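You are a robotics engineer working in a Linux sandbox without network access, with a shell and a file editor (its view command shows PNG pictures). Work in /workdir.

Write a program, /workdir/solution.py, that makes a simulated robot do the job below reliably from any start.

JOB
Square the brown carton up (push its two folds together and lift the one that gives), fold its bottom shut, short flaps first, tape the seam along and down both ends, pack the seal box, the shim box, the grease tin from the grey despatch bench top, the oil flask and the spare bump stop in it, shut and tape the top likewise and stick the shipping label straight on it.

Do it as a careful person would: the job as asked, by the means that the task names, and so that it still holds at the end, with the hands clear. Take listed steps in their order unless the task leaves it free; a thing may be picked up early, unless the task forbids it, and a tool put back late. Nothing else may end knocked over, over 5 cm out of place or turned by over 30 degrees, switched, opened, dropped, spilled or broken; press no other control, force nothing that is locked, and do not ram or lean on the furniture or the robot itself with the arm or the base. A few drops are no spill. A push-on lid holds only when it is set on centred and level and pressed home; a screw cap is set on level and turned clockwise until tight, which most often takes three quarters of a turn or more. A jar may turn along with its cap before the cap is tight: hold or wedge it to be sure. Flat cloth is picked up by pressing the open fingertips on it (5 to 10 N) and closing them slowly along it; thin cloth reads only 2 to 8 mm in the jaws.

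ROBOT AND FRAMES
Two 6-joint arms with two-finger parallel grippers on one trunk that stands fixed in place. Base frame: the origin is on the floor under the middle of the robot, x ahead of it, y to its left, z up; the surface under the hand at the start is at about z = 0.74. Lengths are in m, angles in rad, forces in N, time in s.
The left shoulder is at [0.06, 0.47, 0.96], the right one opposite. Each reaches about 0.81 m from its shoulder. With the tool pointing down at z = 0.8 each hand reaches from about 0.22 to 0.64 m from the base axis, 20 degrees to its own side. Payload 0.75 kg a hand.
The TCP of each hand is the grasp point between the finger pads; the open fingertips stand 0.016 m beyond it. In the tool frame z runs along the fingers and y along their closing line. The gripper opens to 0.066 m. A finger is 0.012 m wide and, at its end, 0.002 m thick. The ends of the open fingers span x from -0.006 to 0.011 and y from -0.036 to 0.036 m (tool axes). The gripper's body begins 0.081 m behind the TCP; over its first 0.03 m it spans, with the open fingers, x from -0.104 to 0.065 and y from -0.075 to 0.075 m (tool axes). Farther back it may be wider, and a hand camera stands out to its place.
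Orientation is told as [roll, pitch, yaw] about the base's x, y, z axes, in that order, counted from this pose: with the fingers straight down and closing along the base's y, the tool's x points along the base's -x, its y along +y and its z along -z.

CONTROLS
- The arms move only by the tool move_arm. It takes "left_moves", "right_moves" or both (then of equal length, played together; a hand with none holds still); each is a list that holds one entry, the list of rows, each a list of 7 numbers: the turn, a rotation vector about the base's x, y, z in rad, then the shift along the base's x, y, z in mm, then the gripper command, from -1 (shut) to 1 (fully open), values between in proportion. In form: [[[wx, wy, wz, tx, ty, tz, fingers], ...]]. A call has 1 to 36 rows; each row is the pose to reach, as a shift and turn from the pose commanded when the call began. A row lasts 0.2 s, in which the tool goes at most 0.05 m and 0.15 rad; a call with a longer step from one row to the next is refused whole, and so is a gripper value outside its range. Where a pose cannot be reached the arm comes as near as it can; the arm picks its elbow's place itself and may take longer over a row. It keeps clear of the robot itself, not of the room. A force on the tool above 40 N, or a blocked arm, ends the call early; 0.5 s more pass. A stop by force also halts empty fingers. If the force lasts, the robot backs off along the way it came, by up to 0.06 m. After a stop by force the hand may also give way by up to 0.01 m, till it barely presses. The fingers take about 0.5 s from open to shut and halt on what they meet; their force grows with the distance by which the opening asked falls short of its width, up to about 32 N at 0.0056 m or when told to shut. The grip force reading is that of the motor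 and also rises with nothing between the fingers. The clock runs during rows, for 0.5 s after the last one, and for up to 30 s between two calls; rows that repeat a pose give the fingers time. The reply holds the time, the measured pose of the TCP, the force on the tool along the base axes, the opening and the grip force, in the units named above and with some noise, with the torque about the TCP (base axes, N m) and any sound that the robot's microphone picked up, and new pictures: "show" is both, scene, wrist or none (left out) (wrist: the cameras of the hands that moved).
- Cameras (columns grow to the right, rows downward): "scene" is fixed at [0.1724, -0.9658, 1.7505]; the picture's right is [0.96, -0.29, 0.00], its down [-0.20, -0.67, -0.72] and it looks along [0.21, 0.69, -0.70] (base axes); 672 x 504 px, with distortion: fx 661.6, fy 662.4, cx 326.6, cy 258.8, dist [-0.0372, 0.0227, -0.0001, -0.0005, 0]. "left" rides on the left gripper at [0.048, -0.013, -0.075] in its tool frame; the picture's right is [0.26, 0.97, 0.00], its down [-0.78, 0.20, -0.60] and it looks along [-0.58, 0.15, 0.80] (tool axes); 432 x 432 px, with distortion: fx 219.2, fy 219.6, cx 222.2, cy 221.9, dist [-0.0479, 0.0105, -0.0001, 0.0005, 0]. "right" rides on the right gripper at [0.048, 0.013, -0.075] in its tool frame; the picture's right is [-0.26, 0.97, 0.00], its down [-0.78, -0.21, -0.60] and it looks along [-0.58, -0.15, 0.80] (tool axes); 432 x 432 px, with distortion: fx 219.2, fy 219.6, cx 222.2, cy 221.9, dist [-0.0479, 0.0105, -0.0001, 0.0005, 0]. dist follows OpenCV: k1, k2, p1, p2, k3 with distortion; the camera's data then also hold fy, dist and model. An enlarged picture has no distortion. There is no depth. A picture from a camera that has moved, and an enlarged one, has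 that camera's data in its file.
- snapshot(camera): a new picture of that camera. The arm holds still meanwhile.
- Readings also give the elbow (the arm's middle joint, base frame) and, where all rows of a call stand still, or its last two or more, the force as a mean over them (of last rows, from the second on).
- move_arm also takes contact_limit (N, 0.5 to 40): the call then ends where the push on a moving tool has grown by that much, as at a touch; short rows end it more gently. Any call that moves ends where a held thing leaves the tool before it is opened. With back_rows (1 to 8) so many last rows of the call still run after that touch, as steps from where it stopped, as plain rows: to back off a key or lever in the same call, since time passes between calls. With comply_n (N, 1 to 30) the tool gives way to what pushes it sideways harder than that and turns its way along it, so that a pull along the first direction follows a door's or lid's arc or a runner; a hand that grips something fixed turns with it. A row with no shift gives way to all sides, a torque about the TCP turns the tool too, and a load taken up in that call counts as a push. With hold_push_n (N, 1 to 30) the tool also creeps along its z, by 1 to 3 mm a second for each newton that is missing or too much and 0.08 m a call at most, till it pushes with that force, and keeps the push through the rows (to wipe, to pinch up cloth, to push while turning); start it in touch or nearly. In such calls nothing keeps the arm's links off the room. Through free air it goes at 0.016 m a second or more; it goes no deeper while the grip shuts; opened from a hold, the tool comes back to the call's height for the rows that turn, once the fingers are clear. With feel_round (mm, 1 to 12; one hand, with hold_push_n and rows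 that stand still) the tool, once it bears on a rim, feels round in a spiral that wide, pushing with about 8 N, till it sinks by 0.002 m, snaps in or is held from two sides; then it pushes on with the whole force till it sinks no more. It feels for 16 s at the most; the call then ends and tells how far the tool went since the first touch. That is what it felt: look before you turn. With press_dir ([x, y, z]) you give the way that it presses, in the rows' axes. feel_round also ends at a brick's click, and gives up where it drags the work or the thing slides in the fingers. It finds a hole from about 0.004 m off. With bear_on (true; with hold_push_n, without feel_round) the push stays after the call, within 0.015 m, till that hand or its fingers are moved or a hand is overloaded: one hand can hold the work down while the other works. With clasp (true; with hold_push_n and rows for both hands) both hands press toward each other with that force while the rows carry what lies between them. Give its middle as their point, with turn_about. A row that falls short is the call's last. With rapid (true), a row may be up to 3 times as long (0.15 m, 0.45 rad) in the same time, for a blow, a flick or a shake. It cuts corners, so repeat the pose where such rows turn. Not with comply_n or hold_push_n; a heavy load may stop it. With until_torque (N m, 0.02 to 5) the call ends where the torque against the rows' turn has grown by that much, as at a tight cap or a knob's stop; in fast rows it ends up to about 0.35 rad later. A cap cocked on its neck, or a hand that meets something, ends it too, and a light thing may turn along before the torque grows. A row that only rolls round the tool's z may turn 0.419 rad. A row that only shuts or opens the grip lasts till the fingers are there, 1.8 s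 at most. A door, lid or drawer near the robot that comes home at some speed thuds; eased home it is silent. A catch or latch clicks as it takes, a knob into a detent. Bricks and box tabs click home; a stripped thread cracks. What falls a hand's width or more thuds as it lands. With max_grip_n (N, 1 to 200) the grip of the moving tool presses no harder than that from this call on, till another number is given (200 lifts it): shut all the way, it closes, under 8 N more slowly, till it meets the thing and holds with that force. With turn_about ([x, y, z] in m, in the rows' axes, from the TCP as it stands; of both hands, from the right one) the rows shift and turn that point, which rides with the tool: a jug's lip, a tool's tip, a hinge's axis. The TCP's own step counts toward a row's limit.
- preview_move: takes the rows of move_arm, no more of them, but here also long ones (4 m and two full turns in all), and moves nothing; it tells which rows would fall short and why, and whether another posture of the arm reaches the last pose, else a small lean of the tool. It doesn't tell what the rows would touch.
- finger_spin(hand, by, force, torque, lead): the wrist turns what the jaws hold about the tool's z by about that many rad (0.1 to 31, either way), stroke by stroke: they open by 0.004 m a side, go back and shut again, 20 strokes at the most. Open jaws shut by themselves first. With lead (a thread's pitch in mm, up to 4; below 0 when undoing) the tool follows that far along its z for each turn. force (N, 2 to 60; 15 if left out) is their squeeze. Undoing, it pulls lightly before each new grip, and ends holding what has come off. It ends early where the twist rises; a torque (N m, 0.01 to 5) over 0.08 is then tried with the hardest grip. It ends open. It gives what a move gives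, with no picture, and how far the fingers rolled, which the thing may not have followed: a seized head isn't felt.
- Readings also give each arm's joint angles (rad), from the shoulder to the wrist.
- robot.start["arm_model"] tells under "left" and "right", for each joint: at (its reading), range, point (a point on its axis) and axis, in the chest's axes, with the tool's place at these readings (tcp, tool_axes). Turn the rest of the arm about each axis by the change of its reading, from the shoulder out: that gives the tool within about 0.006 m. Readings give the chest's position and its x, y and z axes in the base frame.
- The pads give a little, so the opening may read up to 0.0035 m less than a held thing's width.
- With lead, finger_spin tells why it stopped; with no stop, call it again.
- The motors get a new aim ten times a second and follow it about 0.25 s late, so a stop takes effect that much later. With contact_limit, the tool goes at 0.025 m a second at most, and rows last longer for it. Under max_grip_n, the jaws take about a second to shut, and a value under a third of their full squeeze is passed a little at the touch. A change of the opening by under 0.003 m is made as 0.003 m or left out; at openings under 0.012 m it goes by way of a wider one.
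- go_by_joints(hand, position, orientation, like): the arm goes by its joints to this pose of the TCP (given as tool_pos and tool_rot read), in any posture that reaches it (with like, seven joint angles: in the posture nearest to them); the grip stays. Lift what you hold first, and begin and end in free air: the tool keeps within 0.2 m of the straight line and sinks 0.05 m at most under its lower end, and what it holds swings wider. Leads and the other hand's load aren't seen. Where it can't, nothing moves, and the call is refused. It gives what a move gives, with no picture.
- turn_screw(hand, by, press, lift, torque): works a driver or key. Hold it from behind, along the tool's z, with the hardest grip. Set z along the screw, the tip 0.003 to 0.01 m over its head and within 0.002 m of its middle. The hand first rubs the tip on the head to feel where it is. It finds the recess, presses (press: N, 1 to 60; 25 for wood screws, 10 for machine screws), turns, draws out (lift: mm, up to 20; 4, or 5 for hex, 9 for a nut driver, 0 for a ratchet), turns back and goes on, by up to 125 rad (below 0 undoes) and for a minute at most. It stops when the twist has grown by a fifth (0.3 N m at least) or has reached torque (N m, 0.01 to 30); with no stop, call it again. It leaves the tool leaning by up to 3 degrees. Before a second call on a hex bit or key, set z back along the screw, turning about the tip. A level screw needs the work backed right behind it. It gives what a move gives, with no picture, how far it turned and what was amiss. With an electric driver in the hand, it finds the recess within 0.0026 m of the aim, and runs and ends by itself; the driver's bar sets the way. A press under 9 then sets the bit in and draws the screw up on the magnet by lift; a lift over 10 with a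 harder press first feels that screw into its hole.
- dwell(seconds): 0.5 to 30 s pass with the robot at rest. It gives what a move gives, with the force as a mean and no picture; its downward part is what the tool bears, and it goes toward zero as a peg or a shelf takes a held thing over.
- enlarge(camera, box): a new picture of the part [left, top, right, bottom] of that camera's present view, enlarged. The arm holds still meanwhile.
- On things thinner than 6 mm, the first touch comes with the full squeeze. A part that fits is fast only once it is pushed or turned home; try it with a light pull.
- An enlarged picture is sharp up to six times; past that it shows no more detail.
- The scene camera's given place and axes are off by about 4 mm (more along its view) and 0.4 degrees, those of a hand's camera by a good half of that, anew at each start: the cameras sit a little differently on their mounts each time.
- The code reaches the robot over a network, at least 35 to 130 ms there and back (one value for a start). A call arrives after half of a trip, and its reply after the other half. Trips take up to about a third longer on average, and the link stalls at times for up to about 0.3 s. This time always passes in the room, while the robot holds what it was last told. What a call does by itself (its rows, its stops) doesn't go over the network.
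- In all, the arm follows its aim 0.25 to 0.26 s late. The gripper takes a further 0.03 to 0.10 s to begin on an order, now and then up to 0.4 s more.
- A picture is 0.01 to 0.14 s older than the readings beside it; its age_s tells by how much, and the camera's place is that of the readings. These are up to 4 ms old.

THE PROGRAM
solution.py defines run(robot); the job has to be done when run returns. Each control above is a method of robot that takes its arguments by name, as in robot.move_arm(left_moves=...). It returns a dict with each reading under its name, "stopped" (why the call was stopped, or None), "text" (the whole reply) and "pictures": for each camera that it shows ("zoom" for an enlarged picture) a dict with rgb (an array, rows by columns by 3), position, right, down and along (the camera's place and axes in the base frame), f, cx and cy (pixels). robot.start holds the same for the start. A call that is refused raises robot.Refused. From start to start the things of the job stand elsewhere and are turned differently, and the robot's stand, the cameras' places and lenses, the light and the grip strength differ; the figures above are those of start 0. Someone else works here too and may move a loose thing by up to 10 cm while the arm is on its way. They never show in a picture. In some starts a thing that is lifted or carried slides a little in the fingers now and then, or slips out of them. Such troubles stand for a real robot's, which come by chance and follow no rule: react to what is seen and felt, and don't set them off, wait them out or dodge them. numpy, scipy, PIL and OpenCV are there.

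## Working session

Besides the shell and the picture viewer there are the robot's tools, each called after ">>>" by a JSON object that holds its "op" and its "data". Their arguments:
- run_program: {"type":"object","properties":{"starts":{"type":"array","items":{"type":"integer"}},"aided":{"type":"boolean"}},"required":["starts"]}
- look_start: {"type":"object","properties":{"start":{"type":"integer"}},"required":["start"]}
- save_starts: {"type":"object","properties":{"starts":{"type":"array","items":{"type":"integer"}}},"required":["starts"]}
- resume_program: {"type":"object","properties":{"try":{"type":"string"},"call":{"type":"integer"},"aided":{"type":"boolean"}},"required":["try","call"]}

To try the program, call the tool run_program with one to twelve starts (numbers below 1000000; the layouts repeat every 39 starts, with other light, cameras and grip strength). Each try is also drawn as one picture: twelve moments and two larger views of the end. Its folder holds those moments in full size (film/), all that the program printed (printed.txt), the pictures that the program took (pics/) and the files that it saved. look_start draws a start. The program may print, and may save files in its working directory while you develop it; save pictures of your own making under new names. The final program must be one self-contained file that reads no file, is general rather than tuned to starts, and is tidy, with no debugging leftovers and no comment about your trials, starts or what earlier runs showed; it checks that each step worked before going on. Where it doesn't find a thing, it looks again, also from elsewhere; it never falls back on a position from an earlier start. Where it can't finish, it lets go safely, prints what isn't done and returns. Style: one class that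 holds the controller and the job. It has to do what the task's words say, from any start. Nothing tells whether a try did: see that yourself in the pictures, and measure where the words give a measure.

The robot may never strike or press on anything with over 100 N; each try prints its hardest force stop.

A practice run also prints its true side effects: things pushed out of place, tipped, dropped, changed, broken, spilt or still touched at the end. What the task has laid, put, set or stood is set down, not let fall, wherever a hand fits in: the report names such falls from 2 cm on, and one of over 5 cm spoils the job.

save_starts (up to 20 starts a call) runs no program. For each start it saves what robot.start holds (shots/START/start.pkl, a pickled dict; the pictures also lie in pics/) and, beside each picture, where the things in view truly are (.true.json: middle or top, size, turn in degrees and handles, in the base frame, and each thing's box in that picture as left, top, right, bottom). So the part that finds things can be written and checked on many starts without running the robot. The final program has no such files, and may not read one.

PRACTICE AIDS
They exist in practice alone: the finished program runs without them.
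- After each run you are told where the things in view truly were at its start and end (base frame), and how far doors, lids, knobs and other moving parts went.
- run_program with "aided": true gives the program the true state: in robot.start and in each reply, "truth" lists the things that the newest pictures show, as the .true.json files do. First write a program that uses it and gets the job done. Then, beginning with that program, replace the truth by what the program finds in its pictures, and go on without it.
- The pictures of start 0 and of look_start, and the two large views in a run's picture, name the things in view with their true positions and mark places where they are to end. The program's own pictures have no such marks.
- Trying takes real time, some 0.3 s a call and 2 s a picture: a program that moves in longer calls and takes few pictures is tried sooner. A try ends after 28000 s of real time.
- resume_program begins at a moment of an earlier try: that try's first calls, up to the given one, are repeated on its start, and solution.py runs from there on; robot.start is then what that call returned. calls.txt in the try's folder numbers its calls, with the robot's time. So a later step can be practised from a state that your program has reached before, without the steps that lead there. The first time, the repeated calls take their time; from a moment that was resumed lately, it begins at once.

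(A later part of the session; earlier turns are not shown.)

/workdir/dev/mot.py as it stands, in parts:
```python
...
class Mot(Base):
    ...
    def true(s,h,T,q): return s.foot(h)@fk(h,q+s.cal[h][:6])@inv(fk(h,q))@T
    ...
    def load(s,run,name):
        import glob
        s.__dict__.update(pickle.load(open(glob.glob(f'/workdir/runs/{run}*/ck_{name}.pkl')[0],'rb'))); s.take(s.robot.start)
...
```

```bash
cd /workdir; cat src/c_motion.py src/d_look.py; cat dev/lab.py dev/h1.py dev/dry.py; cat mk.sh res.sh
```

```text
class Packer:
    """Moves the two arms, looks through the cameras and does the job."""

    def __init__(self, robot):
        self.robot = robot
        self.state = dict(robot.start)
        self.errors = {camera: np.zeros(18) for camera in CAMERAS}
        self.way = {hand: np.zeros(6) for hand in SIDE}
        self.grip = {hand: 1.0 for hand in SIDE}
        self.goal = {hand: self.tool(hand) for hand in SIDE}
        self.aim, self.command = {}, {}
        self.blocks = {"bench": (pose([0.7, 0, 0.37]), [0.48, 2, 0.37]), "stand": (pose([-0.2, 0, 0.415]), [0.39, 2, 0.415])}
        self.rest_free(SIDE)
        self.mount = {hand: inverse(self.reading(hand)) @ camera_pose(robot.start["pictures"][hand]) for hand in SIDE}
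        self.grey = {camera: grey_level(robot.start["pictures"][camera]) for camera in CAMERAS}

    # ------------------------------------------------------------ readings

    def call(self, name, **arguments):
        reply = getattr(self.robot, name)(**arguments)
        self.state.update(reply)
        return reply

    def reading(self, hand):
        turn = Rotation.from_euler("xyz", self.state[hand + "_tool_rot"]).as_matrix()
        return pose(self.state[hand + "_tool_pos"], turn @ TOOL_DOWN)

    def joints(self, hand):
        return joints_for(hand, self.reading(hand))[0]

    def tool(self, hand):
        """Where the tool truly is."""
        return true_pose(hand, self.errors[hand], self.joints(hand))

    def solve(self, hand, frame, near):
        """Joint readings at which the tool is truly at frame."""
        errors = self.errors[hand]
        joints, margin = joints_for(hand, inverse(arm_foot(hand, errors)) @ frame, near)
        if margin < -0.1:
            raise Trouble(f"the {hand} arm cannot reach {frame[:3, 3].round(2)}")
        return joints - errors[:6]

    # ------------------------------------------------------------ moving

    def rest_free(self, hands):
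        """These hands touch nothing, so their readings tell where their commands lie."""
        for hand in hands:
            self.aim[hand] = self.joints(hand)
            self.command[hand] = forward(hand, self.aim[hand] + lag(hand, self.aim[hand], self.way[hand]))

    def play(self, rows, grip, **options):
        """Sends the arms through rows of joint angles. Tells whether they got through."""
        self.grip.update(grip or {})
        for first in range(0, len(next(iter(rows.values()))), 36):
            moves = {}
            for hand in rows:
                start, steps = self.command[hand], []
                for joints in rows[hand][first:first + 36]:
                    self.way[hand] = np.clip(self.way[hand] + (joints - self.aim[hand]) / 0.002, -1, 1)
                    step = difference(self.command[hand], forward(hand, joints + lag(hand, joints, self.way[hand])))
                    step /= max(1, np.linalg.norm(step[:3]) / 0.049, np.linalg.norm(step[3:]) / 0.148)
                    self.aim[hand], self.command[hand] = joints, nudged(self.command[hand], step)
                    step = difference(start, self.command[hand])
                    steps.append(np.r_[step[3:], 1000 * step[:3], self.grip[hand]].tolist())
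                moves[hand + "_moves"] = [steps]
            if self.call("move_arm", **moves, **options)["stopped"]:
                for hand in SIDE:
                    self.aim[hand], self.command[hand] = self.joints(hand), self.reading(hand)
                    self.goal[hand] = self.tool(hand)
                return False
        return True

    def move(self, speed=0.15, spin=0.6, grip=None, rest=1, free=(), options=None, **paths):
        """Takes each named hand along straight lines through its pose or poses, both in step.

        The hands in free touch nothing at the end.
        """
        paths = {hand: list(np.reshape(path, (-1, 4, 4))) for hand, path in paths.items()}
        legs = max([1] + [len(path) for path in paths.values()])
        for hand in grip or {}:
            paths.setdefault(hand, [self.goal[hand]] * legs)
        times, routes, rows = np.full(legs, 1e-3), {}, {}
        for hand, path in paths.items():
            routes[hand] = [true_pose(hand, self.errors[hand], self.aim[hand])] + path
            steps = np.array([difference(a, b) for a, b in zip(routes[hand], path)])
            times = np.max([times, np.linalg.norm(steps[:, :3], axis=1) / speed,
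                            np.linalg.norm(steps[:, 3:], axis=1) / spin], axis=0)
        clock = np.linspace(0, times.sum(), int(times.sum() / 0.2) + 2)[1:]
        marks = np.r_[np.interp(clock, np.r_[0, np.cumsum(times)], np.arange(legs + 1)), [legs] * rest]
        for hand, route in routes.items():
            joints, rows[hand] = self.aim[hand], []
            for mark in marks:
                leg = min(int(mark), legs - 1)
                joints = self.solve(hand, blend(route[leg], route[leg + 1], mark - leg), joints)
                rows[hand].append(joints)
        self.goal.update({hand: path[-1] for hand, path in paths.items()})
        done = self.play(rows, grip, **(options or {}))
        if done:
            self.rest_free(free)
        return done

    def swing(self, grip=None, **targets):
        """Takes each named hand through free air by its joints to its pose."""
        ends, count = {}, 1
        self.goal.update(targets)
        for hand, frame in targets.items():
            start, end = self.aim[hand], self.solve(hand, frame, np.zeros(6))
            way = [forward(hand, joints) for joints in np.linspace(start, end, 11)]
            steps = np.array([difference(a, b) for a, b in zip(way, way[1:])])
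            count = max(count, 10 * np.linalg.norm(steps[:, :3], axis=1).max() / 0.045,
                        10 * np.linalg.norm(steps[:, 3:], axis=1).max() / 0.14, np.abs(end - start).max() / 0.2)
            ends[hand] = start, end
        rows = {hand: [*np.linspace(start, end, int(count) + 2)[1:], end] for hand, (start, end) in ends.items()}
        if not self.play(rows, grip):
            raise Trouble("an arm met something on its way")
        self.rest_free(targets)

    def clearance(self, hand, joints, skip=()):
        """The gap between an arm at these joint angles and the other arm or anything known on the bench."""
        middles, radii = arm_balls(hand, joints + self.errors[hand][:6], 0.033 * (self.grip[hand] + 1))
        middles = apply(arm_foot(hand, self.errors[hand]), middles)
        others, sizes = arm_balls(OTHER[hand], self.aim[OTHER[hand]])
        gaps = [np.linalg.norm(middles[:, None] - others, axis=2).T - sizes[:, None]]
        gaps += [[block_gap(block, middles)] for name, block in self.blocks.items() if name not in skip]
        return (np.vstack(gaps) - radii).min()

    def travel(self, grip=None, margin=0.025, **targets):
        """Takes each named hand straight up, over whatever lies between, and straight down to its pose."""
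        starts, ends = {}, {}
        for hand, target in targets.items():
            best = None
            for up, down in sorted(np.ndindex(6, 6), key=sum):
                start = leaned(hand, shifted(self.goal[hand], 0.05 * up * Z)) if up else self.goal[hand]
                end = leaned(hand, shifted(target, 0.05 * down * Z)) if down else target
                if min(room(hand, [self.goal[hand], start]) if up else 0, room(hand, [end, target])) < -0.05:
                    continue
                way = np.linspace(self.solve(hand, start, self.aim[hand]), self.solve(hand, end, np.zeros(6)), 15)
                gaps = np.array([self.clearance(hand, joints) for joints in way])
                short = (np.minimum(margin, np.minimum(gaps[0] + RAMP, gaps[-1] + RAMP[::-1])) - gaps).max()
                if best is None or short < best[0]:
                    best = short, start, end
                if short <= 0:
                    break
            if best is None or best[0] > margin:
                raise Trouble(f"the {hand} hand has no free way to {target[:3, 3].round(2)}")
            _, starts[hand], ends[hand] = best
        if any(starts[hand] is not self.goal[hand] for hand in targets):
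            self.move(free=targets, speed=0.2, rest=0, **starts)
        self.swing(grip, **ends)
        if any(ends[hand] is not targets[hand] for hand in targets):
            self.move(free=targets, **targets)

    def settle(self, *hands):
        """Brings hands that touch nothing exactly to their goals."""
        for _ in range(2):
            off = [hand for hand in hands if np.linalg.norm((self.tool(hand) - self.goal[hand])[:3, 3]) > 0.002]
            if off:
                self.move(free=off, **{hand: self.goal[hand] for hand in off})

    def back_off(self, hand, distance):
        return self.goal[hand] @ pose(-distance * Z)

    # ------------------------------------------------------------ looking

    def picture(self, camera, box=None):
        """A view through a camera, with the parts that the arms hide marked as not known."""
        if box is None:
            reply = self.call("snapshot", camera=camera)
        else:
            reply = self.call("enlarge", camera=camera, box=[int(edge) for edge in box])
        picture = next(iter(reply["pictures"].values()))
        view = dict(make_view(picture, self.grey[camera]), camera=camera, mount=camera_pose(picture))
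        if camera in SIDE:
            view.update(joints=self.joints(camera), mount=inverse(self.reading(camera)) @ view["mount"])
        eye, hidden = self.eye(view), np.zeros(view["value"].shape, np.uint8)
        for hand in SIDE:
            middles, radii = arm_balls(hand, self.joints(hand))
            for middle, radius in zip(middles, radii):
                depth = (middle - eye[:3, 3]) @ eye[:3, 2]
                if depth > 0.02 and (hand != camera or radius < 0.03 and depth < 0.11):
                    size = (radius + (0.004 if hand == camera else 0.015)) / depth * view["lens"][0, 0]
                    cv2.circle(hidden, np.clip(project(view, eye, middle), -9000, 9000).astype(int).tolist(), int(size), 1, -1)
        hidden &= view["value"] < 0.7
        view["known"] = 1 - cv2.dilate(hidden, np.ones((5, 5))).astype(np.float32)
        return view

    def eye(self, view, errors=None):
        """Where the view's camera truly was."""
        camera = view["camera"]
        errors = (errors or self.errors)[camera]
        mount = nudged(view["mount"], errors[12:])
        return true_pose(camera, errors, view["joints"]) @ mount if camera in SIDE else mount

    def above(self, views, names, height, low, high, step):
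        return from_above(views, [self.eye(view) for view in views], names, height, low, high, step)

    def facing(self, hand, place, target, roll=0.0):
        """Tool pose with the hand's camera at place and target in the part of its picture that the fingers leave free."""
        mount = self.mount[hand]
        sight = axes(mount[:3, :3] @ [0, -0.4, 1], X)
        home = unit((shoulder(hand) - place) * [1, 1, 0])
        turn = axes(np.asarray(target) - place, rot(Z * roll) @ home - 0.3 * Z) @ sight.T
        return pose(place - turn @ mount[:3, 3], turn)

    def viewpoints(self, hand, target, places, rolls=(0, 0.6, -0.6, 1.2, -1.2)):
        """Those poses for a look at target from these places that the arm can take in free air."""
        for place in places:
            for roll in rolls:
                frame = self.facing(hand, np.array(place, float), target, roll)
                joints, margin = joints_for(hand, frame)
                if margin > 0.12 and self.clearance(hand, joints) > 0.035:
                    yield frame

    def look(self, hand, target, places):
        """A view of target from the first of these places that the hand can get to, as a list."""
        for frame in self.viewpoints(hand, target, places):
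            self.travel(**{hand: frame})
            return [self.picture(hand)]
        return []

    def withdraw(self, *hands):
        """Takes hands up and to their own sides."""
        self.travel(**{hand: pose([0.26, 0.36 * SIDE[hand] - 0.12, 1.06], TOOL_DOWN) for hand in hands})

    def calibrate(self):
        """Finds the flat carton and, from views of it in many postures, how the arms and cameras truly stand."""
        views = []
        for hand, y in (("right", -0.3), ("left", 0.0)):
            views += self.look(hand, [0.42, y / 2 - 0.15, TABLE], [(0.3, y, 1.2), (0.25, y + 0.1 * SIDE[hand], 1.2)])
            self.withdraw(hand)
        views.append(self.picture("scene"))
        maps, grid, _ = self.above(views, ["card"], TABLE + 0.007, (0.05, -0.75), (0.8, 0.25), 0.005)
        score, fold = match(maps, grid, BLANK, np.arange(-170, -9, 4) * DEG)
        if score < 0.4:
            raise Trouble("the flat carton was not found")
        middle, fold = fold[:3, 3], fold @ pose([-(LENGTH + WIDTH) / 2, 0, -0.007])
        chance = np.random.default_rng(0)
        for hand in ("right", "left"):
            places = middle + chance.uniform([-0.28, -0.3, 0.22], [0.06, 0.36, 0.42], (150, 3))
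            frames = list(self.viewpoints(hand, middle, places, (-1.3, -0.6, 0, 0.6, 1.3)))
            postures = np.array([joints_for(hand, frame)[0] for frame in frames]) * [2, 2, 2, 1, 1, 0.7]
            nearest, chosen = np.linalg.norm(postures - postures.mean(axis=0), axis=1), []
            for _ in range(7):
                chosen.append(nearest.argmax())
                nearest = np.minimum(nearest, np.linalg.norm(postures - postures[chosen[-1]], axis=1))
            for k in sorted(chosen, key=lambda k: postures[k, 5]):
                self.travel(**{hand: frames[k]})
                views.append(self.picture(hand))
            self.withdraw(hand)

        def errors(x):
            return {"left": x[4:22], "right": x[22:40], "scene": np.r_[np.zeros(12), x[40:]]}

        def scene(x):
            corner = 2 * DEG + x[3]
            return carton_panels(lying(slid(fold, x), corner), corner), [self.eye(view, errors(x)) for view in views]

        arm = [0.012] * 3 + [0.05] * 3 + [0.007] * 3 + [0.01] * 3 + [0.003] * 3 + [0.005] * 3
        spread = [0.05, 0.05, 0.2, 0.004] + arm + arm + [0.005] * 3 + [0.007] * 3
        x, share = fit_outline(views, scene, spread, (0.06, 0.04, 0.02, 0.01, 0.005, 0.003, 0.002))
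        if share < 0.5:
            raise Trouble("the cameras' views of the flat carton do not agree")
        self.errors, self.fold = errors(x), slid(fold, x)
        self.goal = {hand: self.tool(hand) for hand in SIDE}
        return views, share
"""dev wrapper round src/*: logging, truth, checkpoints"""
from scipy.optimize import least_squares
import glob,pickle,os,sys,json,time
for _f in sorted(glob.glob('/workdir/src/*.py')):
    if os.path.basename(_f)[0] in 'ab': exec(compile(open(_f).read(),_f,'exec'))
_fs=[f for f in sorted(glob.glob('/workdir/src/*.py')) if os.path.basename(f)[0] not in 'abz']
_t=''.join(open(f).read() for f in _fs); open('/workdir/tmp/_cls.py','w').write(_t); exec(compile(_t,'/workdir/tmp/_cls.py','exec'))
np.set_printoptions(precision=3,suppress=True,linewidth=200)
WALLS=('front','right','back','left')
NOSAVE=('robot','out','views','raw')
class Lab(Packer):
    def __init__(s,robot,resume=None):
        s.robot=robot; s.out=open('log.txt','w'); s.views=[]
        if resume:
            s.__dict__.update(pickle.load(open(glob.glob(f'/workdir/runs/{resume[0]}*/ck_{resume[1]}.pkl')[0],'rb'))); s.state.update(robot.start); return
        super().__init__(robot); s.n=0; s.truth={}; s.true_flaps=np.zeros(8); s.take(robot.start)
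    def dry(s): return 'Fake' in str(s.robot)
    def p(s,*a): print(f'[{s.n} {s.state.get("time_s"):.0f}]',*a,file=s.out,flush=True)
    def take(s,r):
        s.fresh={t['name'].replace('brown carton ','').replace('brown ',''):t for t in r.get('truth',[]) or []}; s.truth.update(s.fresh)
    def call(s,name,**k):
        r=super().call(name,**k); s.n+=1; s.take(r); s.raw=r
        ex=[l[:160] for l in r['text'].split('\n') if not l.startswith(('time_s','left_','right_','chest','left joints','right joints','taken','stops so')) and name!='enlarge']
        if ex: s.p('text',ex)
        return r
    def picture(s,camera,box=None):
        v=super().picture(camera,box); v['n']=s.n
        s.views.append(dict(n=s.n,camera=camera,box=box,picture=next(iter(s.raw['pictures'].values())),state={k:a for k,a in s.state.items() if k not in('pictures','text','truth')},truth=s.fresh,tag=getattr(s,'tag',''))); return v
    def st(s,*a,hands=SIDE):
        s.p(*a,*[f"{h[0].upper()} {s.tool(h)[:3,3]} e{((s.tool(h)-s.goal[h])[:3,3]*1e3).round(0)} F{np.round(s.state[h+'_force']).astype(int)} o{s.state[h+'_opening']:.4f}" for h in hands])
    def true_carton(s):
        """frame with z to the bottom flaps, corner angle, flaps (bottom, top)"""
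        T=s.truth; th=[T[w]['now'] if w!='back wall' else 180-T[w]['now'] for w in('left wall','right wall','back wall') if w in T]; th=np.mean(th)*DEG if th else np.pi/2
        names=['carton','right wall','back wall','left wall']+[f'{w} {e} flap' for e in('bottom','top') for w in WALLS]
        for k,n in enumerate(names[4:]):
            if n in T: s.true_flaps[k]=T[n]['now']*DEG
        M=carton_panels(np.eye(4),th,s.true_flaps)[0]; K=[k for k,n in enumerate(names) if n in T]
        if len(K)<3: return None,th,s.true_flaps
        A=M[K]; B=np.array([T[names[k]]['centre'] for k in K]); R=Rotation.align_vectors(B-B.mean(0),A-A.mean(0))[0].as_matrix()
        return pose(B.mean(0)-R@A.mean(0),R),th,s.true_flaps.copy()
    def tell(s,tag='',cams=('scene',)):
        if cams: s.truth={}
        for c in cams: s.picture(c)
        C,th,f=s.true_carton(); T=s.truth; fl=' '.join(e[0]+'['+' '.join(f"{T[f'{w} {e} flap']['now']:.0f}" if f'{w} {e} flap' in T else '?' for w in WALLS)+']' for e in('bottom','top'))
        s.p(tag,*(() if C is None else ('TRUE',C[:3,3],f'{bearing(C[:3,0])/DEG:.1f}','z',C[:3,2].round(2))),f'th{th/DEG:.0f}',fl); return C,th,f
    def ck(s,name):
        s.call('dwell',seconds=0.5); d={k:v for k,v in s.__dict__.items() if k not in NOSAVE}; d['state']={k:v for k,v in s.state.items() if k!='pictures'}
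        pickle.dump(d,open(f'ck_{name}.pkl','wb')); s.p('CK',name,s.n)
    def save(s): pickle.dump(dict(views=s.views,**{k:v for k,v in s.__dict__.items() if k in('errors','grey','mount','fold')}),open('views.pkl','wb'))
class Replay(Lab):
    """offline access to the pictures of a run"""
    def __init__(s,run):
        s.dir=glob.glob(f'/workdir/runs/{run}')[0]; d=pickle.load(open(s.dir+'/views.pkl','rb')); s.saved=d.pop('views'); s.__dict__.update(d); s.n=0; s.out=sys.stdout; s.truth={}; s.true_flaps=np.zeros(8)
        for v in s.saved: s.truth.update(v['truth'])
    def call(s,name,**k): return dict(pictures={'x':s.cur['picture']})
    def get(s,v):
        s.cur=v; s.state=v['state']; w=Packer.picture(s,v['camera']); w.update(n=v['n'],raw=v); return w
def rgb_of(view):
    p=view['raw']['picture']; L=view['lens']
    return cv2.undistort(p['rgb'],L+np.diag([0,p['fy']-p['f'],0]),np.array(p['dist'],float),None,L) if 'dist' in p else p['rgb'].copy()
def sheet(ims,cols,path='/workdir/tmp/m1.png',scale=1.):
    ims=[cv2.resize(i,None,fx=scale,fy=scale,interpolation=cv2.INTER_AREA) for i in ims]
    h=max(i.shape[0] for i in ims); w=max(i.shape[1] for i in ims); M=np.zeros((h*-(-len(ims)//cols),w*cols,3),np.uint8)
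    for k,i in enumerate(ims): M[k//cols*h:k//cols*h+i.shape[0],k%cols*w:k%cols*w+i.shape[1]]=i if i.ndim==3 else i[...,None]
    cv2.imwrite(path,M[...,::-1])
def overlay(s,view,boxes):
    im=rgb_of(view); im[view['known']<.5]=im[view['known']<.5]//2+np.uint8([0,0,70])
    if boxes is not None:
        w,sp,px,n=outline(view,s.eye(view),boxes); o=warm_edges(view,px,n,2.)
        for u,k in zip(px,o): cv2.circle(im,np.round(u).astype(int).tolist(),1,(0,255,0) if np.isfinite(k) else (255,0,255),-1)
    return im
from lab import *
def run(robot):
    s=Lab(robot); s.blocks['board']=(pose([.53,-.15,TABLE],rot(Y*36*DEG))@pose([.15,0,.165]),[.15,.45,.165]); s.blocks['low']=(pose([.45,-.2,TABLE]),[.3,.7,.085])
    try:
        t=time.time(); v,share=s.calibrate(); s.p('share',share,'fold',s.fold[:3,3],bearing(s.fold[:3,0])/DEG,time.time()-t); s.tell('',())
        c=s.truth.get('carton'); s.p(c and (apply(s.fold,[.12,0,0])-c['centre'],c['yaw']))
        for k in CAMERAS: s.p(k,(s.errors[k]*1e3).round(1))
    except Trouble as e: s.p('TROUBLE',e)
    for h,tg,pl in(('left',[.33,.2,TABLE],[(.27,.2,1.15)]),('left',[.55,.15,TABLE],[(.45,.15,1.12),(.4,.15,1.15)]),('left',[.35,0,TABLE],[(.3,.05,1.15)]),('right',[.42,-.6,TABLE],[(.36,-.58,1.15)])):
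        s.look(h,tg,pl)
    s.save()
"""dry run: python3 dry.py eN [run ck | start]  - kinematics only"""
import sys,glob,importlib; sys.dont_write_bytecode=True
from base import *
import lab
class Fake:
    class Refused(Exception): pass
    def __init__(s,r,truth=()):
        s.start=r; s.r={k:v for k,v in r.items() if k!='pictures'}; s.truth=list(truth); s.pic=pickle.load(open(f'/workdir/shots/{sys.argv[2] if len(sys.argv)==3 else 21}/start.pkl','rb'))['pictures']
        s.q={h:np.delete(r[h+'_joint angles'],2) for h in SIDE}; s.cmd={h:fk(h,s.q[h]) for h in SIDE}
    def out(s,**k):
        for h in SIDE:
            T=fk(h,s.q[h]); s.r[h+'_tool_pos']=T[:3,3]; s.r[h+'_tool_rot']=to_rpy(T); s.r[h+'_joint angles']=np.insert(s.q[h],2,0)
        return dict(s.r,stopped=None,text='taken',truth=s.truth,**k)
    def move_arm(s,**k):
        for h in SIDE:
            if h+'_moves' in k:
                rows=np.array(k[h+'_moves'][0]); assert len(rows)<=36; T0=s.cmd[h]; P=T0
                for r in rows:
                    T=pose(T0[:3,3]+r[3:6]/1e3,rot(r[:3])@T0[:3,:3]); q,m=lab.joints_for(h,T,s.q[h])
                    if m<0 or np.abs(q-s.q[h]).max()>.7: print('DRY',h,'margin',round(m,2),q,T[:3,3])
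                    if np.linalg.norm((T-P)[:3,3])>.05 or np.linalg.norm(rvec(T[:3,:3]@P[:3,:3].T))>.15: print('DRY step too long')
                    s.q[h]=q; P=T
                s.cmd[h]=T; s.r['time_s']=round(s.r['time_s']+(len(rows)*.2+.6)/sum(x.endswith('moves') for x in k),1)
        return s.out()
    def dwell(s,seconds): return s.out()
    def snapshot(s,camera): return s.out(pictures={camera:s.pic[camera]})
    def enlarge(s,camera,box): return s.out(pictures={'zoom':s.pic[camera]})
if __name__=='__main__':
    os.chdir('/workdir/tmp')
    if len(sys.argv)>3:
        d=pickle.load(open(glob.glob(f'/workdir/runs/{sys.argv[2]}*/ck_{sys.argv[3]}.pkl')[0],'rb')); f=Fake(d['state'],d['truth'].values()); f.cmd=dict(d['command'])
    else: f=Fake(pickle.load(open(f'/workdir/shots/{sys.argv[2]}/start.pkl','rb')),json.load(open(f'/workdir/shots/{sys.argv[2]}/pics/000_scene.true.json'))['things'])
    try: importlib.import_module(sys.argv[1]).run(f); print("dry ok",f.r["time_s"])
    except lab.Trouble as e:
        import traceback; print("Trouble",e,[(x.name,x.lineno) for x in traceback.extract_tb(e.__traceback__)[1:-2]])
#!/bin/bash
printf "import sys\nsys.dont_write_bytecode=True\nsys.path.insert(0,'/workdir/dev')\nfrom $1 import run\n" > /workdir/solution.py
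#!/bin/bash
# res.sh pattern start stop step cols scale
cd /workdir; R=$(ls -d runs/* | sort -V | tail -1); cut -c1-230 $R/log.txt | grep -v 'stops so far' | tail -${N:-60}; [ -n "$1" ] && python3 dev/m.py $(basename $R) "$@"; true
```

```bash
cd /workdir; cat dev/g.py; cat dev/f15.py
```

```text
from lab import *
ROLLER=np.array([.1415,-.05,.029])
HEAD=-38*DEG
class G(Lab):
    def dry(s): return 'Fake' in str(s.robot)
    def upright(s,tag='',guess=None):
        C,th,f=s.look(tag)
        if C is None or s.dry(): return guess
        x=unit(C[:3,0]*[1,1,0]); x*=np.sign(x@heading(HEAD)); return pose(C[:3,3],axes(Z,x))
    def fold_frame(s,F):
        c=s.truth.get('carton')
        if c: R=rot(Z*c['yaw']*DEG); F=pose(np.r_[c['centre'][:2],TABLE]-R[:,0]*.12,R)
        return F
    def square(s,F):
        def stop(x,z,e): return F@tip_pose([x-.006*np.sin(e),0,z+.006*np.cos(e)],slope(X,e),X)
        def poke(x,z,e=47*DEG): return F@tip_pose([LENGTH+WIDTH+x+.006*np.sin(e),0,z+.006*np.cos(e)],slope(-X,e),-Z)
        def hook(corner,push=0.,lift=0.):
            dip=68*DEG; R=axes(slope(-X,dip),-Y)
            top=np.array([LENGTH+WIDTH*np.cos(corner)-0.066/np.sin(dip)-push,0,2*CARD+WIDTH*np.sin(corner)+lift])
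            return F@pose(top+0.033*np.array([np.sin(dip),0,-np.cos(dip)]),R)@pose(-FINGERTIP)
        e0,e1=73*DEG,51*DEG
        s.swing(left=stop(-.012,.08,e0),right=poke(.012,.08))
        s.move(left=stop(-.012,.008,e0),right=poke(.012,.008),free=SIDE); s.settle(*SIDE)
        s.move(left=stop(-.012,0,e0),right=poke(.012,.0015),speed=.015); s.st('down')
        s.move(left=stop(.010,-.001,e0),right=poke(-.012,.0015),speed=.03); s.st('push'); s.look()
        for t in(6,12,20,30,45,60,75):
            t*=DEG; push=np.interp(t/DEG,[0,12,30,50],[.014,.022,.022,.008]); e=np.interp(t/DEG,[30,70],[e0,e1])
            s.move(left=stop(.008,-.001,e),right=poke(WIDTH*(np.cos(t)-1)-push,WIDTH*np.sin(t)-.002),speed=.05); s.st(); s.look(f'{t/DEG:.0f}')
        s.move(left=stop(.002,0,e1),right=[poke(WIDTH*(np.cos(t)-1),WIDTH*np.sin(t)) for t in np.array([65,55,45,35,25])*DEG][-1],speed=.1)
        s.move(right=shifted(s.goal['right'],F[:3,:3]@[.04,0,.02]),speed=.1,free=['right']); C,th,f=s.look('released'); th=max(th,15*DEG)
        s.move(right=shifted(s.goal['right'],Z*.07),free=['right']); s.swing(right=hook(th,-.02,.06))
        s.move(right=[hook(th,-.02,0),hook(th,.004,0)],speed=.08); s.st('hooked'); s.look()
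        def arc(a,b,n=8):
            return [hook(t*DEG,np.interp(t,[70,95,137],[.006,.004,0]),np.interp(t,[30,70,88,137],[.003,0,-.012,-.012])) for t in np.linspace(a,b,n)[1:]]
        s.move(right=arc(th/DEG,92),speed=.08); s.st(); s.look('92')
        s.move(left=[stop(-.02,.008,e1),stop(-.07,.08,e1),stop(-.14,.18,e1)],free=['left']); s.st(); s.look('alone')
        s.move(right=arc(92,137),speed=.06,rest=4); s.st(); s.look('137')
        s.move(right=[hook(t*DEG,.0,np.interp(t,[90,137],[.012,-.004])) for t in np.linspace(137,90,8)[1:]],speed=.08)
        s.move(right=shifted(s.goal['right'],[0,-.05,.06]),free=['right']); return s.look('free')[0]
    def clasp(s,hold,way,force=3,tag=''):
        """hold(hand,carton pose,gap); way: the carton's poses"""
        o=dict(hold_push_n=force,clasp=True)
        s.swing(**{h:leaned(h,shifted(hold(h,way[0],.04),Z*.08)) for h in SIDE}); s.move(**{h:hold(h,way[0],.012) for h in SIDE},free=SIDE)
        s.move(**{h:hold(h,way[0],-.002) for h in SIDE},speed=.04,rest=0); s.move(**{h:s.goal[h] for h in SIDE},rest=6,options=o); s.st('clasp')
        s.move(**{h:[hold(h,P,-.002) for P in way[1:-1]] for h in SIDE},speed=.1,spin=.5,rest=0,options=o); s.st(); s.look(tag)
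        s.move(**{h:hold(h,way[-1],-.002) for h in SIDE},speed=.03,options=o); s.st(); s.look('down')
        s.move(**{h:hold(h,way[-1],.025) for h in SIDE},speed=.08,free=SIDE); s.st()
        s.move(**{h:leaned(h,shifted(hold(h,way[-1],.04),Z*.12)) for h in SIDE},free=SIDE); return s.upright(tag,way[-1])
    def stand(s,C):
        mid=C[:3,3]; long=unit(C[:3,0]*[1,1,0]); P0=pose(mid,axes(-np.cross(Z,long),long)); up=P0[:3,:3].T@Z
        def hold(h,P,gap): return P@tip_pose(-SIDE[h]*X*(LENGTH/2+CARD+gap)+up*.028+Z*.02,SIDE[h]*X,Z)
        def at(a,extra=0):
            P=turned(P0,-long*a,mid); P[2,3]=TABLE+(WIDTH/2+CARD)*np.cos(a)+(CREASE[0]+FLAP[0])*np.sin(a)+extra; return P
        return s.clasp(hold,[P0]+[at(a*DEG,.02) for a in(0,15,30,45,60,75,90)]+[at(90*DEG,-.001)],tag='stood')
    def carry(s,K,place,tilt=56*DEG):
        def hold(h,P,gap): return P@tip_pose(-SIDE[h]*X*(LENGTH/2+CARD+gap+.006*np.sin(tilt))+Z*.025,slope(SIDE[h]*X,tilt),-Z)
        return s.clasp(hold,[K]+[shifted(blend(K,place,k),Z*.015) for k in np.linspace(0,1,7)]+[shifted(place,-Z*.001)],tag='carried')
    def on_flap(s,K,side,angle,r,lean,along=0.,press=0.):
        """tips on the outer face of upper flap side (0..3), finger line along its crease"""
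        out=heading((side-1)*np.pi/2); short=side%2; z=-np.sin(lean)*out-np.cos(lean)*Z; x=-np.cos(lean)*out+np.sin(lean)*Z
        run,face=np.cos(angle)*Z-np.sin(angle)*out,np.cos(angle)*out+np.sin(angle)*Z
        p=out*(LENGTH if short else WIDTH)/2+Z*CREASE[short]+r*run+face*(CARD+.006*abs(x@face)-press)+along*(Y if short else X)
        return p,z,x
    def short_flaps(s,K,top=155,begin=0):
        def at(h,a,press=0.):
            p,z,x=s.on_flap(K,2+SIDE[h],a*DEG,np.interp(a,[100,150],[.06,.068]),18*DEG,press=press); return K@tip_pose(p,z,x)
        if not begin: s.swing(**{h:leaned(h,shifted(at(h,0,-.025),Z*.06)) for h in SIDE})
        s.move(**{h:at(h,begin,-.012) for h in SIDE},free=SIDE)
        s.move(**{h:[at(h,t) for t in np.linspace(begin,top,16)] for h in SIDE},speed=.06,rest=20); s.st(); s.look(f'short {top}')
        s.move(**{h:[at(h,t) for t in np.linspace(top,70,8)] for h in SIDE},speed=.08)
        s.move(**{h:leaned(h,shifted(s.goal[h],Z*.11)) for h in SIDE},free=SIDE); return s.upright('shorts',K)
    def straddle(s,K,a,press=0.,along=-.015,lean=48):
        roll=rot(-X*np.interp(a,[0,55,90],[5,25,0])*DEG); p=s.on_flap(K,2,a*DEG,.054,0,along,press)[0]-.006*abs(np.cos(a*DEG))*np.array([0,np.cos(a*DEG),np.sin(a*DEG)])
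        return K@pose(p+roll@(-.033*Y),roll@axes(slope(X,(90-lean)*DEG),-Z))@pose(-FINGERTIP)
    def long_flaps(s,K,step=10):
        def right(a,press=0.):
            p,z,x=s.on_flap(K,0,a*DEG,.056,12*DEG,along=.015,press=press+.004*np.cos(a*DEG)); return K@tip_pose(p,rot(Y*25*DEG)@z,-X)
        s.swing(left=shifted(s.straddle(K,0,-.02),Z*.06),right=shifted(right(0,-.03),Z*.06),grip={'right':-1}); s.move(left=s.straddle(K,0,-.012),right=right(0,-.012),free=SIDE)
        for a in range(0,91,step):
            s.move(left=s.straddle(K,a,.004*(a>0)),right=right(a,.004*(a>0)),speed=.05,rest=2); s.st(); s.look(f'long {a}')
        s.move(left=s.straddle(K,90,.012),right=right(90,.005),speed=.03); s.st(); s.look()
        s.move(right=[s.back_off('right',.04),shifted(s.back_off('right',.12),Z*.02)],free=['right']); s.st(); return s.upright('held',K)
    def gun_true(s,guess):
        t=s.truth['red tape gun']; hb=np.array([.1535,.0625,.029])
        def res(x):
            G=nudged(guess,x); R=G[:3,:3]
            return np.r_[(apply(G,[0,0,.029])-t['centre'])*1e3,(apply(G,[-.094,-.0165,.029])-t['handles'][0])*1e3,np.degrees(np.arccos(np.clip(R[2,2],-1,1)))-t['tilt'],
              np.degrees(wrap(np.arctan2(R[1,0],R[0,0])-DEG*t['yaw']))*np.hypot(R[0,0],R[1,0]),(2*np.abs(R[2])@hb-np.diff(t['foot_top_z'])[0])*500,x[3:]]
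        return nudged(guess,least_squares(res,np.zeros(6)).x)
    def take_gun(s,G,b=40*DEG):
        s.home=G; s.grasp=pose([-.042,-.0165,.025],axes([np.sin(b),0,-np.cos(b)],X)); T=G@s.grasp
        s.swing(right=T@pose(-Z*.04)@np.eye(4)+np.outer([0,0,.1,0],[0,0,0,1]),grip={'right':.4}); s.move(right=T@pose(-Z*.03),free=['right']); s.move(right=T,speed=.05)
        s.move(grip={'right':-1},rest=5); s.st('grasp',hands=['right'])
        s.move(right=shifted(T,Z*.2),speed=.1,free=['right'])
    def gun_obs(s,tag='',update=False,r=.1):
        P=apply(s.tool('right')@inverse(s.grasp),ROLLER); p=s.robot.start['pictures']['scene'] if 'scene' in s.robot.start.get('pictures',{}) else None
        if not hasattr(s,'sc'): s.sc={k:v for k,v in s.picture('scene').items() if k not in('rgb','truth')}
        q=apply(inverse(camera_pose(s.sc)),P); u=q[:2]/q[2]*s.sc['f']+[s.sc['cx'],s.sc['cy']]; w=r/q[2]*s.sc['f']; u=np.clip(u,w,[672-w,504-w])
        s.picture('scene',np.r_[u-w,u+w])
        if 'red tape gun' in s.truth and not s.dry():
            G=s.gun_true(s.tool('right')@inverse(s.grasp)); g=inverse(G)@s.tool('right')
            s.st(tag,'roller',apply(inverse(s.K)@G,ROLLER),'slip',(difference(s.grasp,g)*[1e3,1e3,1e3,57,57,57]).round(0))
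            if update: s.grasp=g
        else: s.st(tag)
        s.p([(k,v) for k,v in s.truth.items() if 'tape' in k and 'gun' not in k]) if any('tape' in k and 'gun' not in k for k in s.truth) else 0
    def gun(s,K,x,z,gamma):
        """roller centre at (x,0,z) of the carton, the gun pointing gamma above its x"""
        R=axes(-Y,slope(X,-gamma*DEG)); return K@pose(np.array([x,0,z])-R@ROLLER,R)@s.grasp
    def side_hold(s,K,press,x=-.03,y=.064):
        return K@tip_pose([x,y,CREASE[0]+CARD+.003-press],slope(-Y,55*DEG),-Y)
    def tape(s,K):
        def at(x,z,g,fx=0,fz=0): return pressed('right',s.gun(K,x+fx*.001,z+fz*.0005,g),K[:3,:3]@[fx,0,fz],apply(inverse(s.grasp),ROLLER))
        def go(*A,speed=.05):
            s.heard=''; s.move(right=[at(*a) for a in A],speed=speed); r=apply(inverse(K)@s.tool('right')@inverse(s.grasp),ROLLER); s.gun_obs(f'{np.round(A[-1],3)} est {r}',r=.11); return r
        W,T=.1355,.0665
        s.move(left=s.straddle(K,90,.028),speed=.04); go((.14,0,-90))
        for f in np.arange(4,9,1.):
            go((W,0,-90,-f),speed=.025)
            if 'rip' in s.heard: break
        f+=1.5; go((W,0,-90,-f),(W,.04,-90,-f),(W-.003,T-.005,-88,-f*.8),(.10,T,-85,-1,-9),(.04,T,-80,-1,-9),speed=.04); s.look()
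        s.move(left=[s.straddle(K,90,-.012),shifted(s.straddle(K,90,-.04),-K[:3,0]*.02)],speed=.06,free=['left'])
        s.move(left=s.side_hold(K,-.025),free=['left']); s.move(left=s.side_hold(K,.024),speed=.05); s.look('side hold')
        top=go((-.03,T,-60,-1,-8),(-.08,T,-36,-1,-8),(-.10,T,-35,-1,-8))[2]
        for x in np.arange(-.12,-.16,-.005):
            r=go((x,T,-35,-1,-7),speed=.03)
            if r[2]<top-.01: break
        go((r[0],.038,-35,1.5),(r[0]+.003,.036,-35,f+1),speed=.03); go((r[0]+.003,0,-35,f+1),speed=.04)
        go((r[0]+.003,0,-56,f-2)); go((-.16,0.0,-56),(-.17,.1,-56)); s.rest_free(['right']); s.look()
    def gun_back(s):
        T=s.home@pose([-.042,-.0165,.025],axes([np.sin(42*DEG),0,-np.cos(42*DEG)],X))
        s.move(right=s.gun(s.K,-.05,.14,-70)); s.swing(right=shifted(T,Z*.2)); s.move(right=shifted(T,Z*.06),free=['right']); s.st(); s.move(right=T,speed=.04); s.gun_obs('set')
        s.move(grip={'right':.4},rest=4); s.move(right=[s.back_off('right',.025),shifted(s.back_off('right',.025),Z*.2)],free=['right']); s.look(); s.p(s.truth.get('red tape gun'))
    def view(s,hand,eye,target,up=Z):
        z=unit(np.array(target)-eye); C=pose(eye,np.c_[unit(np.cross(z,up)),np.cross(z,unit(np.cross(z,up))),z]); return C@inverse(s.mount[hand])
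    def zoom(s,P,r=.1):
        if not hasattr(s,'sc'): s.sc={k:v for k,v in s.picture('scene').items() if k not in('rgb','truth')}
        q=apply(inverse(camera_pose(s.sc)),P); u=q[:2]/q[2]*s.sc['f']+[s.sc['cx'],s.sc['cy']]; w=r/q[2]*s.sc['f']; u=np.clip(u,w,[672-w,504-w])
        return s.picture('scene',np.r_[u-w,u+w])
from g import *
def run(robot):
    s=G(robot,resume=('046','label')); K=s.K; top=CREASE[0]+CARD; y=.038
    def obs(t):
        s.truth={}; s.zoom(apply(K,[0,y,top+.01]),.11); t2=s.truth.get('shipping label'); s.st(t,*(() if not t2 else (apply(inverse(K),t2['centre']),t2['yaw'],t2['tilt'],t2['foot_top_z'])))
    def hold(x,z,p=25): return K@tip_pose([x,y,top+z],slope(X,p*DEG),Y)
    def rub(x,z,dy=0): return K@tip_pose([x,y+dy,top+z],slope(unit([-.3,1,0]),65*DEG),X)
    s.p(joints_for('right',rub(.04,0)),joints_for('right',K@tip_pose([.04,y,top],slope(Y,65*DEG),-X)))
    s.move(left=shifted(s.goal['left'],Z*.03)); s.move(left=hold(-.021,.09),free=['left']); s.settle('left'); obs('over')
    for x,z in((-.021,.06),(-.029,.04),(-.036,.02),(-.039,.008)):
        s.move(left=hold(x,z),speed=.04); obs(f'{z}')
    s.travel(right=rub(.04,.03),grip={'right':-1}); s.settle('right'); s.move(right=rub(.04,-.008),speed=.03); obs('press')
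    s.move(grip={'left':-.7},rest=3); obs('open'); s.move(left=hold(-.065,.014),speed=.03); obs('out'); s.move(left=hold(-.12,.06),free=['left']); obs('away'); s.ck('laid')
    s.move(right=rub(-.05,-.008),speed=.04); obs('rub'); s.move(right=rub(-.05,.05),free=['right']); s.move(right=rub(0,.16),free=['right']); obs('end'); s.look()
```

```bash
cd /workdir; cat runs/048_start21/log.txt runs/048_start4/log.txt | cut -c1-260; sed -n 10,20p runs/048_start4/calls.txt | cut -c1-300; cat tmp/lay.py; python3 - <<'E'
import json
print(json.dumps(json.load(open('/workdir/shots/21/pics/000_scene.true.json')))[:5000])
E
```

```text
[12 24] text ["right hand out of reach, approached as far as the arm can: row 12 (row 12: the arm would meet the robot's body; short by 0.007 m and 0.105 rad)"]
[37 75] share 0.8476443768996961 fold [0.369 0.055 0.74 ] -89.82317609469754 63.19570732116699
[37 75]  TRUE [ 0.37  -0.15   0.747] -90.0 z [-1.  0.  0.] th2 b[0 -0 0 0] t[0 -0 0 0]
[37 75] (array([-0.001, -0.   , -0.002]), -90.0)
[37 75] left [  7.2   3.6   1.4 -42.1  37.5   0.6   3.9  -1.   -2.5   8.   -6.6  -0.6   0.5   2.1   0.8   2.1  -0.1  -0.2]
[37 75] right [  9.2  -4.9   2.9 -18.4 -18.1   1.2  -4.4  -3.3   3.1  -2.3  -1.4  -2.2   0.8  -2.7   4.4  -4.5  -7.6   0.3]
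[37 75] scene [ 0.   0.   0.   0.   0.   0.   0.   0.   0.   0.   0.   0.  -1.5  2.  -3.3 -4.2  1.8  3. ]
[12 25] text ["right hand out of reach, approached as far as the arm can: row 28 (row 28: the arm would meet the robot's body; short by 0.009 m and 0.175 rad)"]
[14 26] text ["right hand out of reach, approached as far as the arm can: row 1 (row 1: the arm would meet the robot's body; short by 0.008 m and 0.07 rad)"]
[16 26] text ["right hand out of reach, approached as far as the arm can: row 1 (row 1: the arm would meet the robot's body; short by 0.015 m and 0.122 rad)"]
[37 58] share 0.8386611508085746 fold [ 0.429 -0.189  0.74 ] -100.45186804193325 53.6420578956604
[37 58]  TRUE [ 0.396 -0.39   0.747] -100.3 z [-0.98  0.18  0.  ] th2 b[0 -0 0 0] t[0 -0 0 0]
[37 58] (array([-0.004, -0.001, -0.002]), -100.0)
[37 58] left [ 13.   -1.1  -4.7 -58.8 -19.1 -19.6   6.5  -2.6  -4.4  -7.   -5.8  -3.1   2.5   0.   -1.   -3.2   0.6   0.1]
[37 58] right [ 11.6  -1.6  -3.1 -62.3  25.1 -33.3  -3.4  -2.7   3.9  -1.1   3.3  -4.1   1.3   0.9   0.5  -2.7  -1.5  -0.4]
[37 58] scene [ 0.   0.   0.   0.   0.   0.   0.   0.   0.   0.   0.   0.   1.9  0.6 -3.1 11.9 -2.3 -4.1]
10 18.4 s move_arm
11 18.4 s snapshot
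12 24.6 s move_arm
13 24.7 s snapshot
14 25.5 s move_arm
15 25.6 s snapshot
16 26.4 s move_arm
17 26.4 s snapshot
18 30.5 s move_arm
19 30.5 s snapshot
20 34.7 s move_arm
import sys; sys.path.insert(0,'/workdir/dev')
from cart import *
def layout(k):
    T={}
    for c in('scene','left','right'):
        d=json.load(open(f'/workdir/shots/{k}/pics/000_{c}.true.json'))
        for t in d['things']+d.get('others',[]): T[t['name']]=t
    return T
if __name__=='__main__':
    d=json.load(open('/workdir/shots/3/pics/000_scene.true.json')); print(d.keys(), [t['name'] for k in d if isinstance(d[k],list) for t in d[k] if isinstance(t,dict)])
    import collections; print(collections.Counter(n for k in range(39) for n in layout(k)))
{"time_s": 0.0, "things": [{"name": "brown carton", "centre": [0.37, -0.065, 0.742], "size": [0.24, 0.101, 0.004], "yaw": -90.0, "tilt": 0, "foot_top_z": [0.74, 0.743]}, {"name": "seal box", "centre": [0.255, 0.235, 0.756], "size": [0.075, 0.05, 0.032], "yaw": -87.0, "tilt": 0, "foot_top_z": [0.74, 0.772], "box": [237, 181, 266, 217]}, {"name": "brown carton inside", "top": [0.325, -0.065, 0.828], "size": [0.228, 0.158], "yaw": -90.0}, {"name": "shim box", "centre": [0.565, 0.08, 0.751], "size": [0.055, 0.04, 0.022], "yaw": 93.0, "tilt": 0, "foot_top_z": [0.74, 0.762], "box": [395, 217, 422, 244]}, {"name": "grease tin", "centre": [0.33, 0.135, 0.753], "size": [0.051, 0.051, 0.026], "yaw": -80.0, "tilt": 0, "foot_top_z": [0.74, 0.766], "box": [279, 213, 305, 239]}, {"name": "oil flask", "centre": [0.34, 0.243, 0.755], "size": [0.094, 0.044, 0.03], "yaw": -93.0, "tilt": 0, "foot_top_z": [0.74, 0.77], "box": [278, 175, 300, 209]}, {"name": "spare bump stop", "centre": [0.433, 0.264, 0.76], "size": [0.044, 0.044, 0.04], "yaw": -16.0, "tilt": 0, "foot_top_z":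 [0.74, 0.78], "box": [320, 167, 338, 191]}, {"name": "shipping label", "centre": [0.525, 0.195, 0.815], "size": [0.076, 0.114, 0.0], "yaw": -90.0, "tilt": 0, "foot_top_z": [0.814, 0.816], "box": [348, 159, 409, 188]}, {"name": "brown carton left wall", "centre": [0.37, -0.03, 0.749], "moves": "turns", "axis": [-1.0, 0.0, 0.0], "pivot": [0.37, -0.115, 0.75], "now": 2.0, "shut_open": [90.0, 0.0], "box": [294, 250, 360, 322]}, {"name": "brown carton left bottom flap", "centre": [0.28, -0.03, 0.749], "handles": [[0.245, -0.057, 0.75]], "moves": "turns", "axis": [0.0, -1.0, 0.03], "pivot": [0.323, -0.03, 0.749], "now": 0.0, "shut_open": [90.0, 0.0], "box": [251, 257, 308, 330]}, {"name": "brown carton front bottom flap", "centre": [0.276, -0.065, 0.742], "handles": [[0.241, -0.026, 0.742]], "moves": "turns", "axis": [0.0, 1.0, 0.0], "pivot": [0.319, -0.065, 0.742], "now": 0.0, "shut_open": [90.0, 0.0], "box": [249, 265, 306, 331]}, {"name": "brown carton left top flap", "centre": [0.46, -0.03, 0.749], "handles": [[0.495, -0.03, 0.749]], "moves": "turns", "axis": [0.0, 1.0, -0.03], "pivot": [0.417, -0.03, 0.749], "now": 0.0, "shut_open": [90.0, 0.0], "box": [341, 244, 406, 314]}, {"name": "brown carton front top flap", "centre": [0.464, -0.065, 0.742], "handles": [[0.499, -0.065, 0.742]], "moves": "turns", "axis": [0.0, -1.0, 0.0], "pivot": [0.421, -0.065, 0.742], "now": 0.0, "shut_open": [90.0, 0.0], "box": [362, 246, 407, 315]}, {"name": "brown carton back wall", "centre": [0.37, -0.235, 0.752], "moves": "turns", "axis": [-1.0, 0.0, 0.0], "pivot": [0.37, -0.355, 0.75], "now": 178.0, "shut_open": [90.0, 0.0], "box": [306, 314, 401, 454]}, {"name": "brown carton back bottom flap", "centre": [0.276, -0.235, 0.752], "handles": [[0.241, -0.274, 0.752]], "moves": "turns", "axis":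 [0.0, -1.0, 0.0], "pivot": [0.319, -0.235, 0.752], "now": 0.0, "shut_open": [90.0, 0.0], "box": [258, 325, 332, 462]}, {"name": "brown carton back top flap", "centre": [0.464, -0.235, 0.752], "handles": [[0.499, -0.235, 0.752]], "moves": "turns", "axis": [0.0, 1.0, 0.0], "pivot": [0.421, -0.235, 0.752], "now": 0.0, "shut_open": [90.0, 0.0], "box": [363, 308, 454, 439]}]}
```

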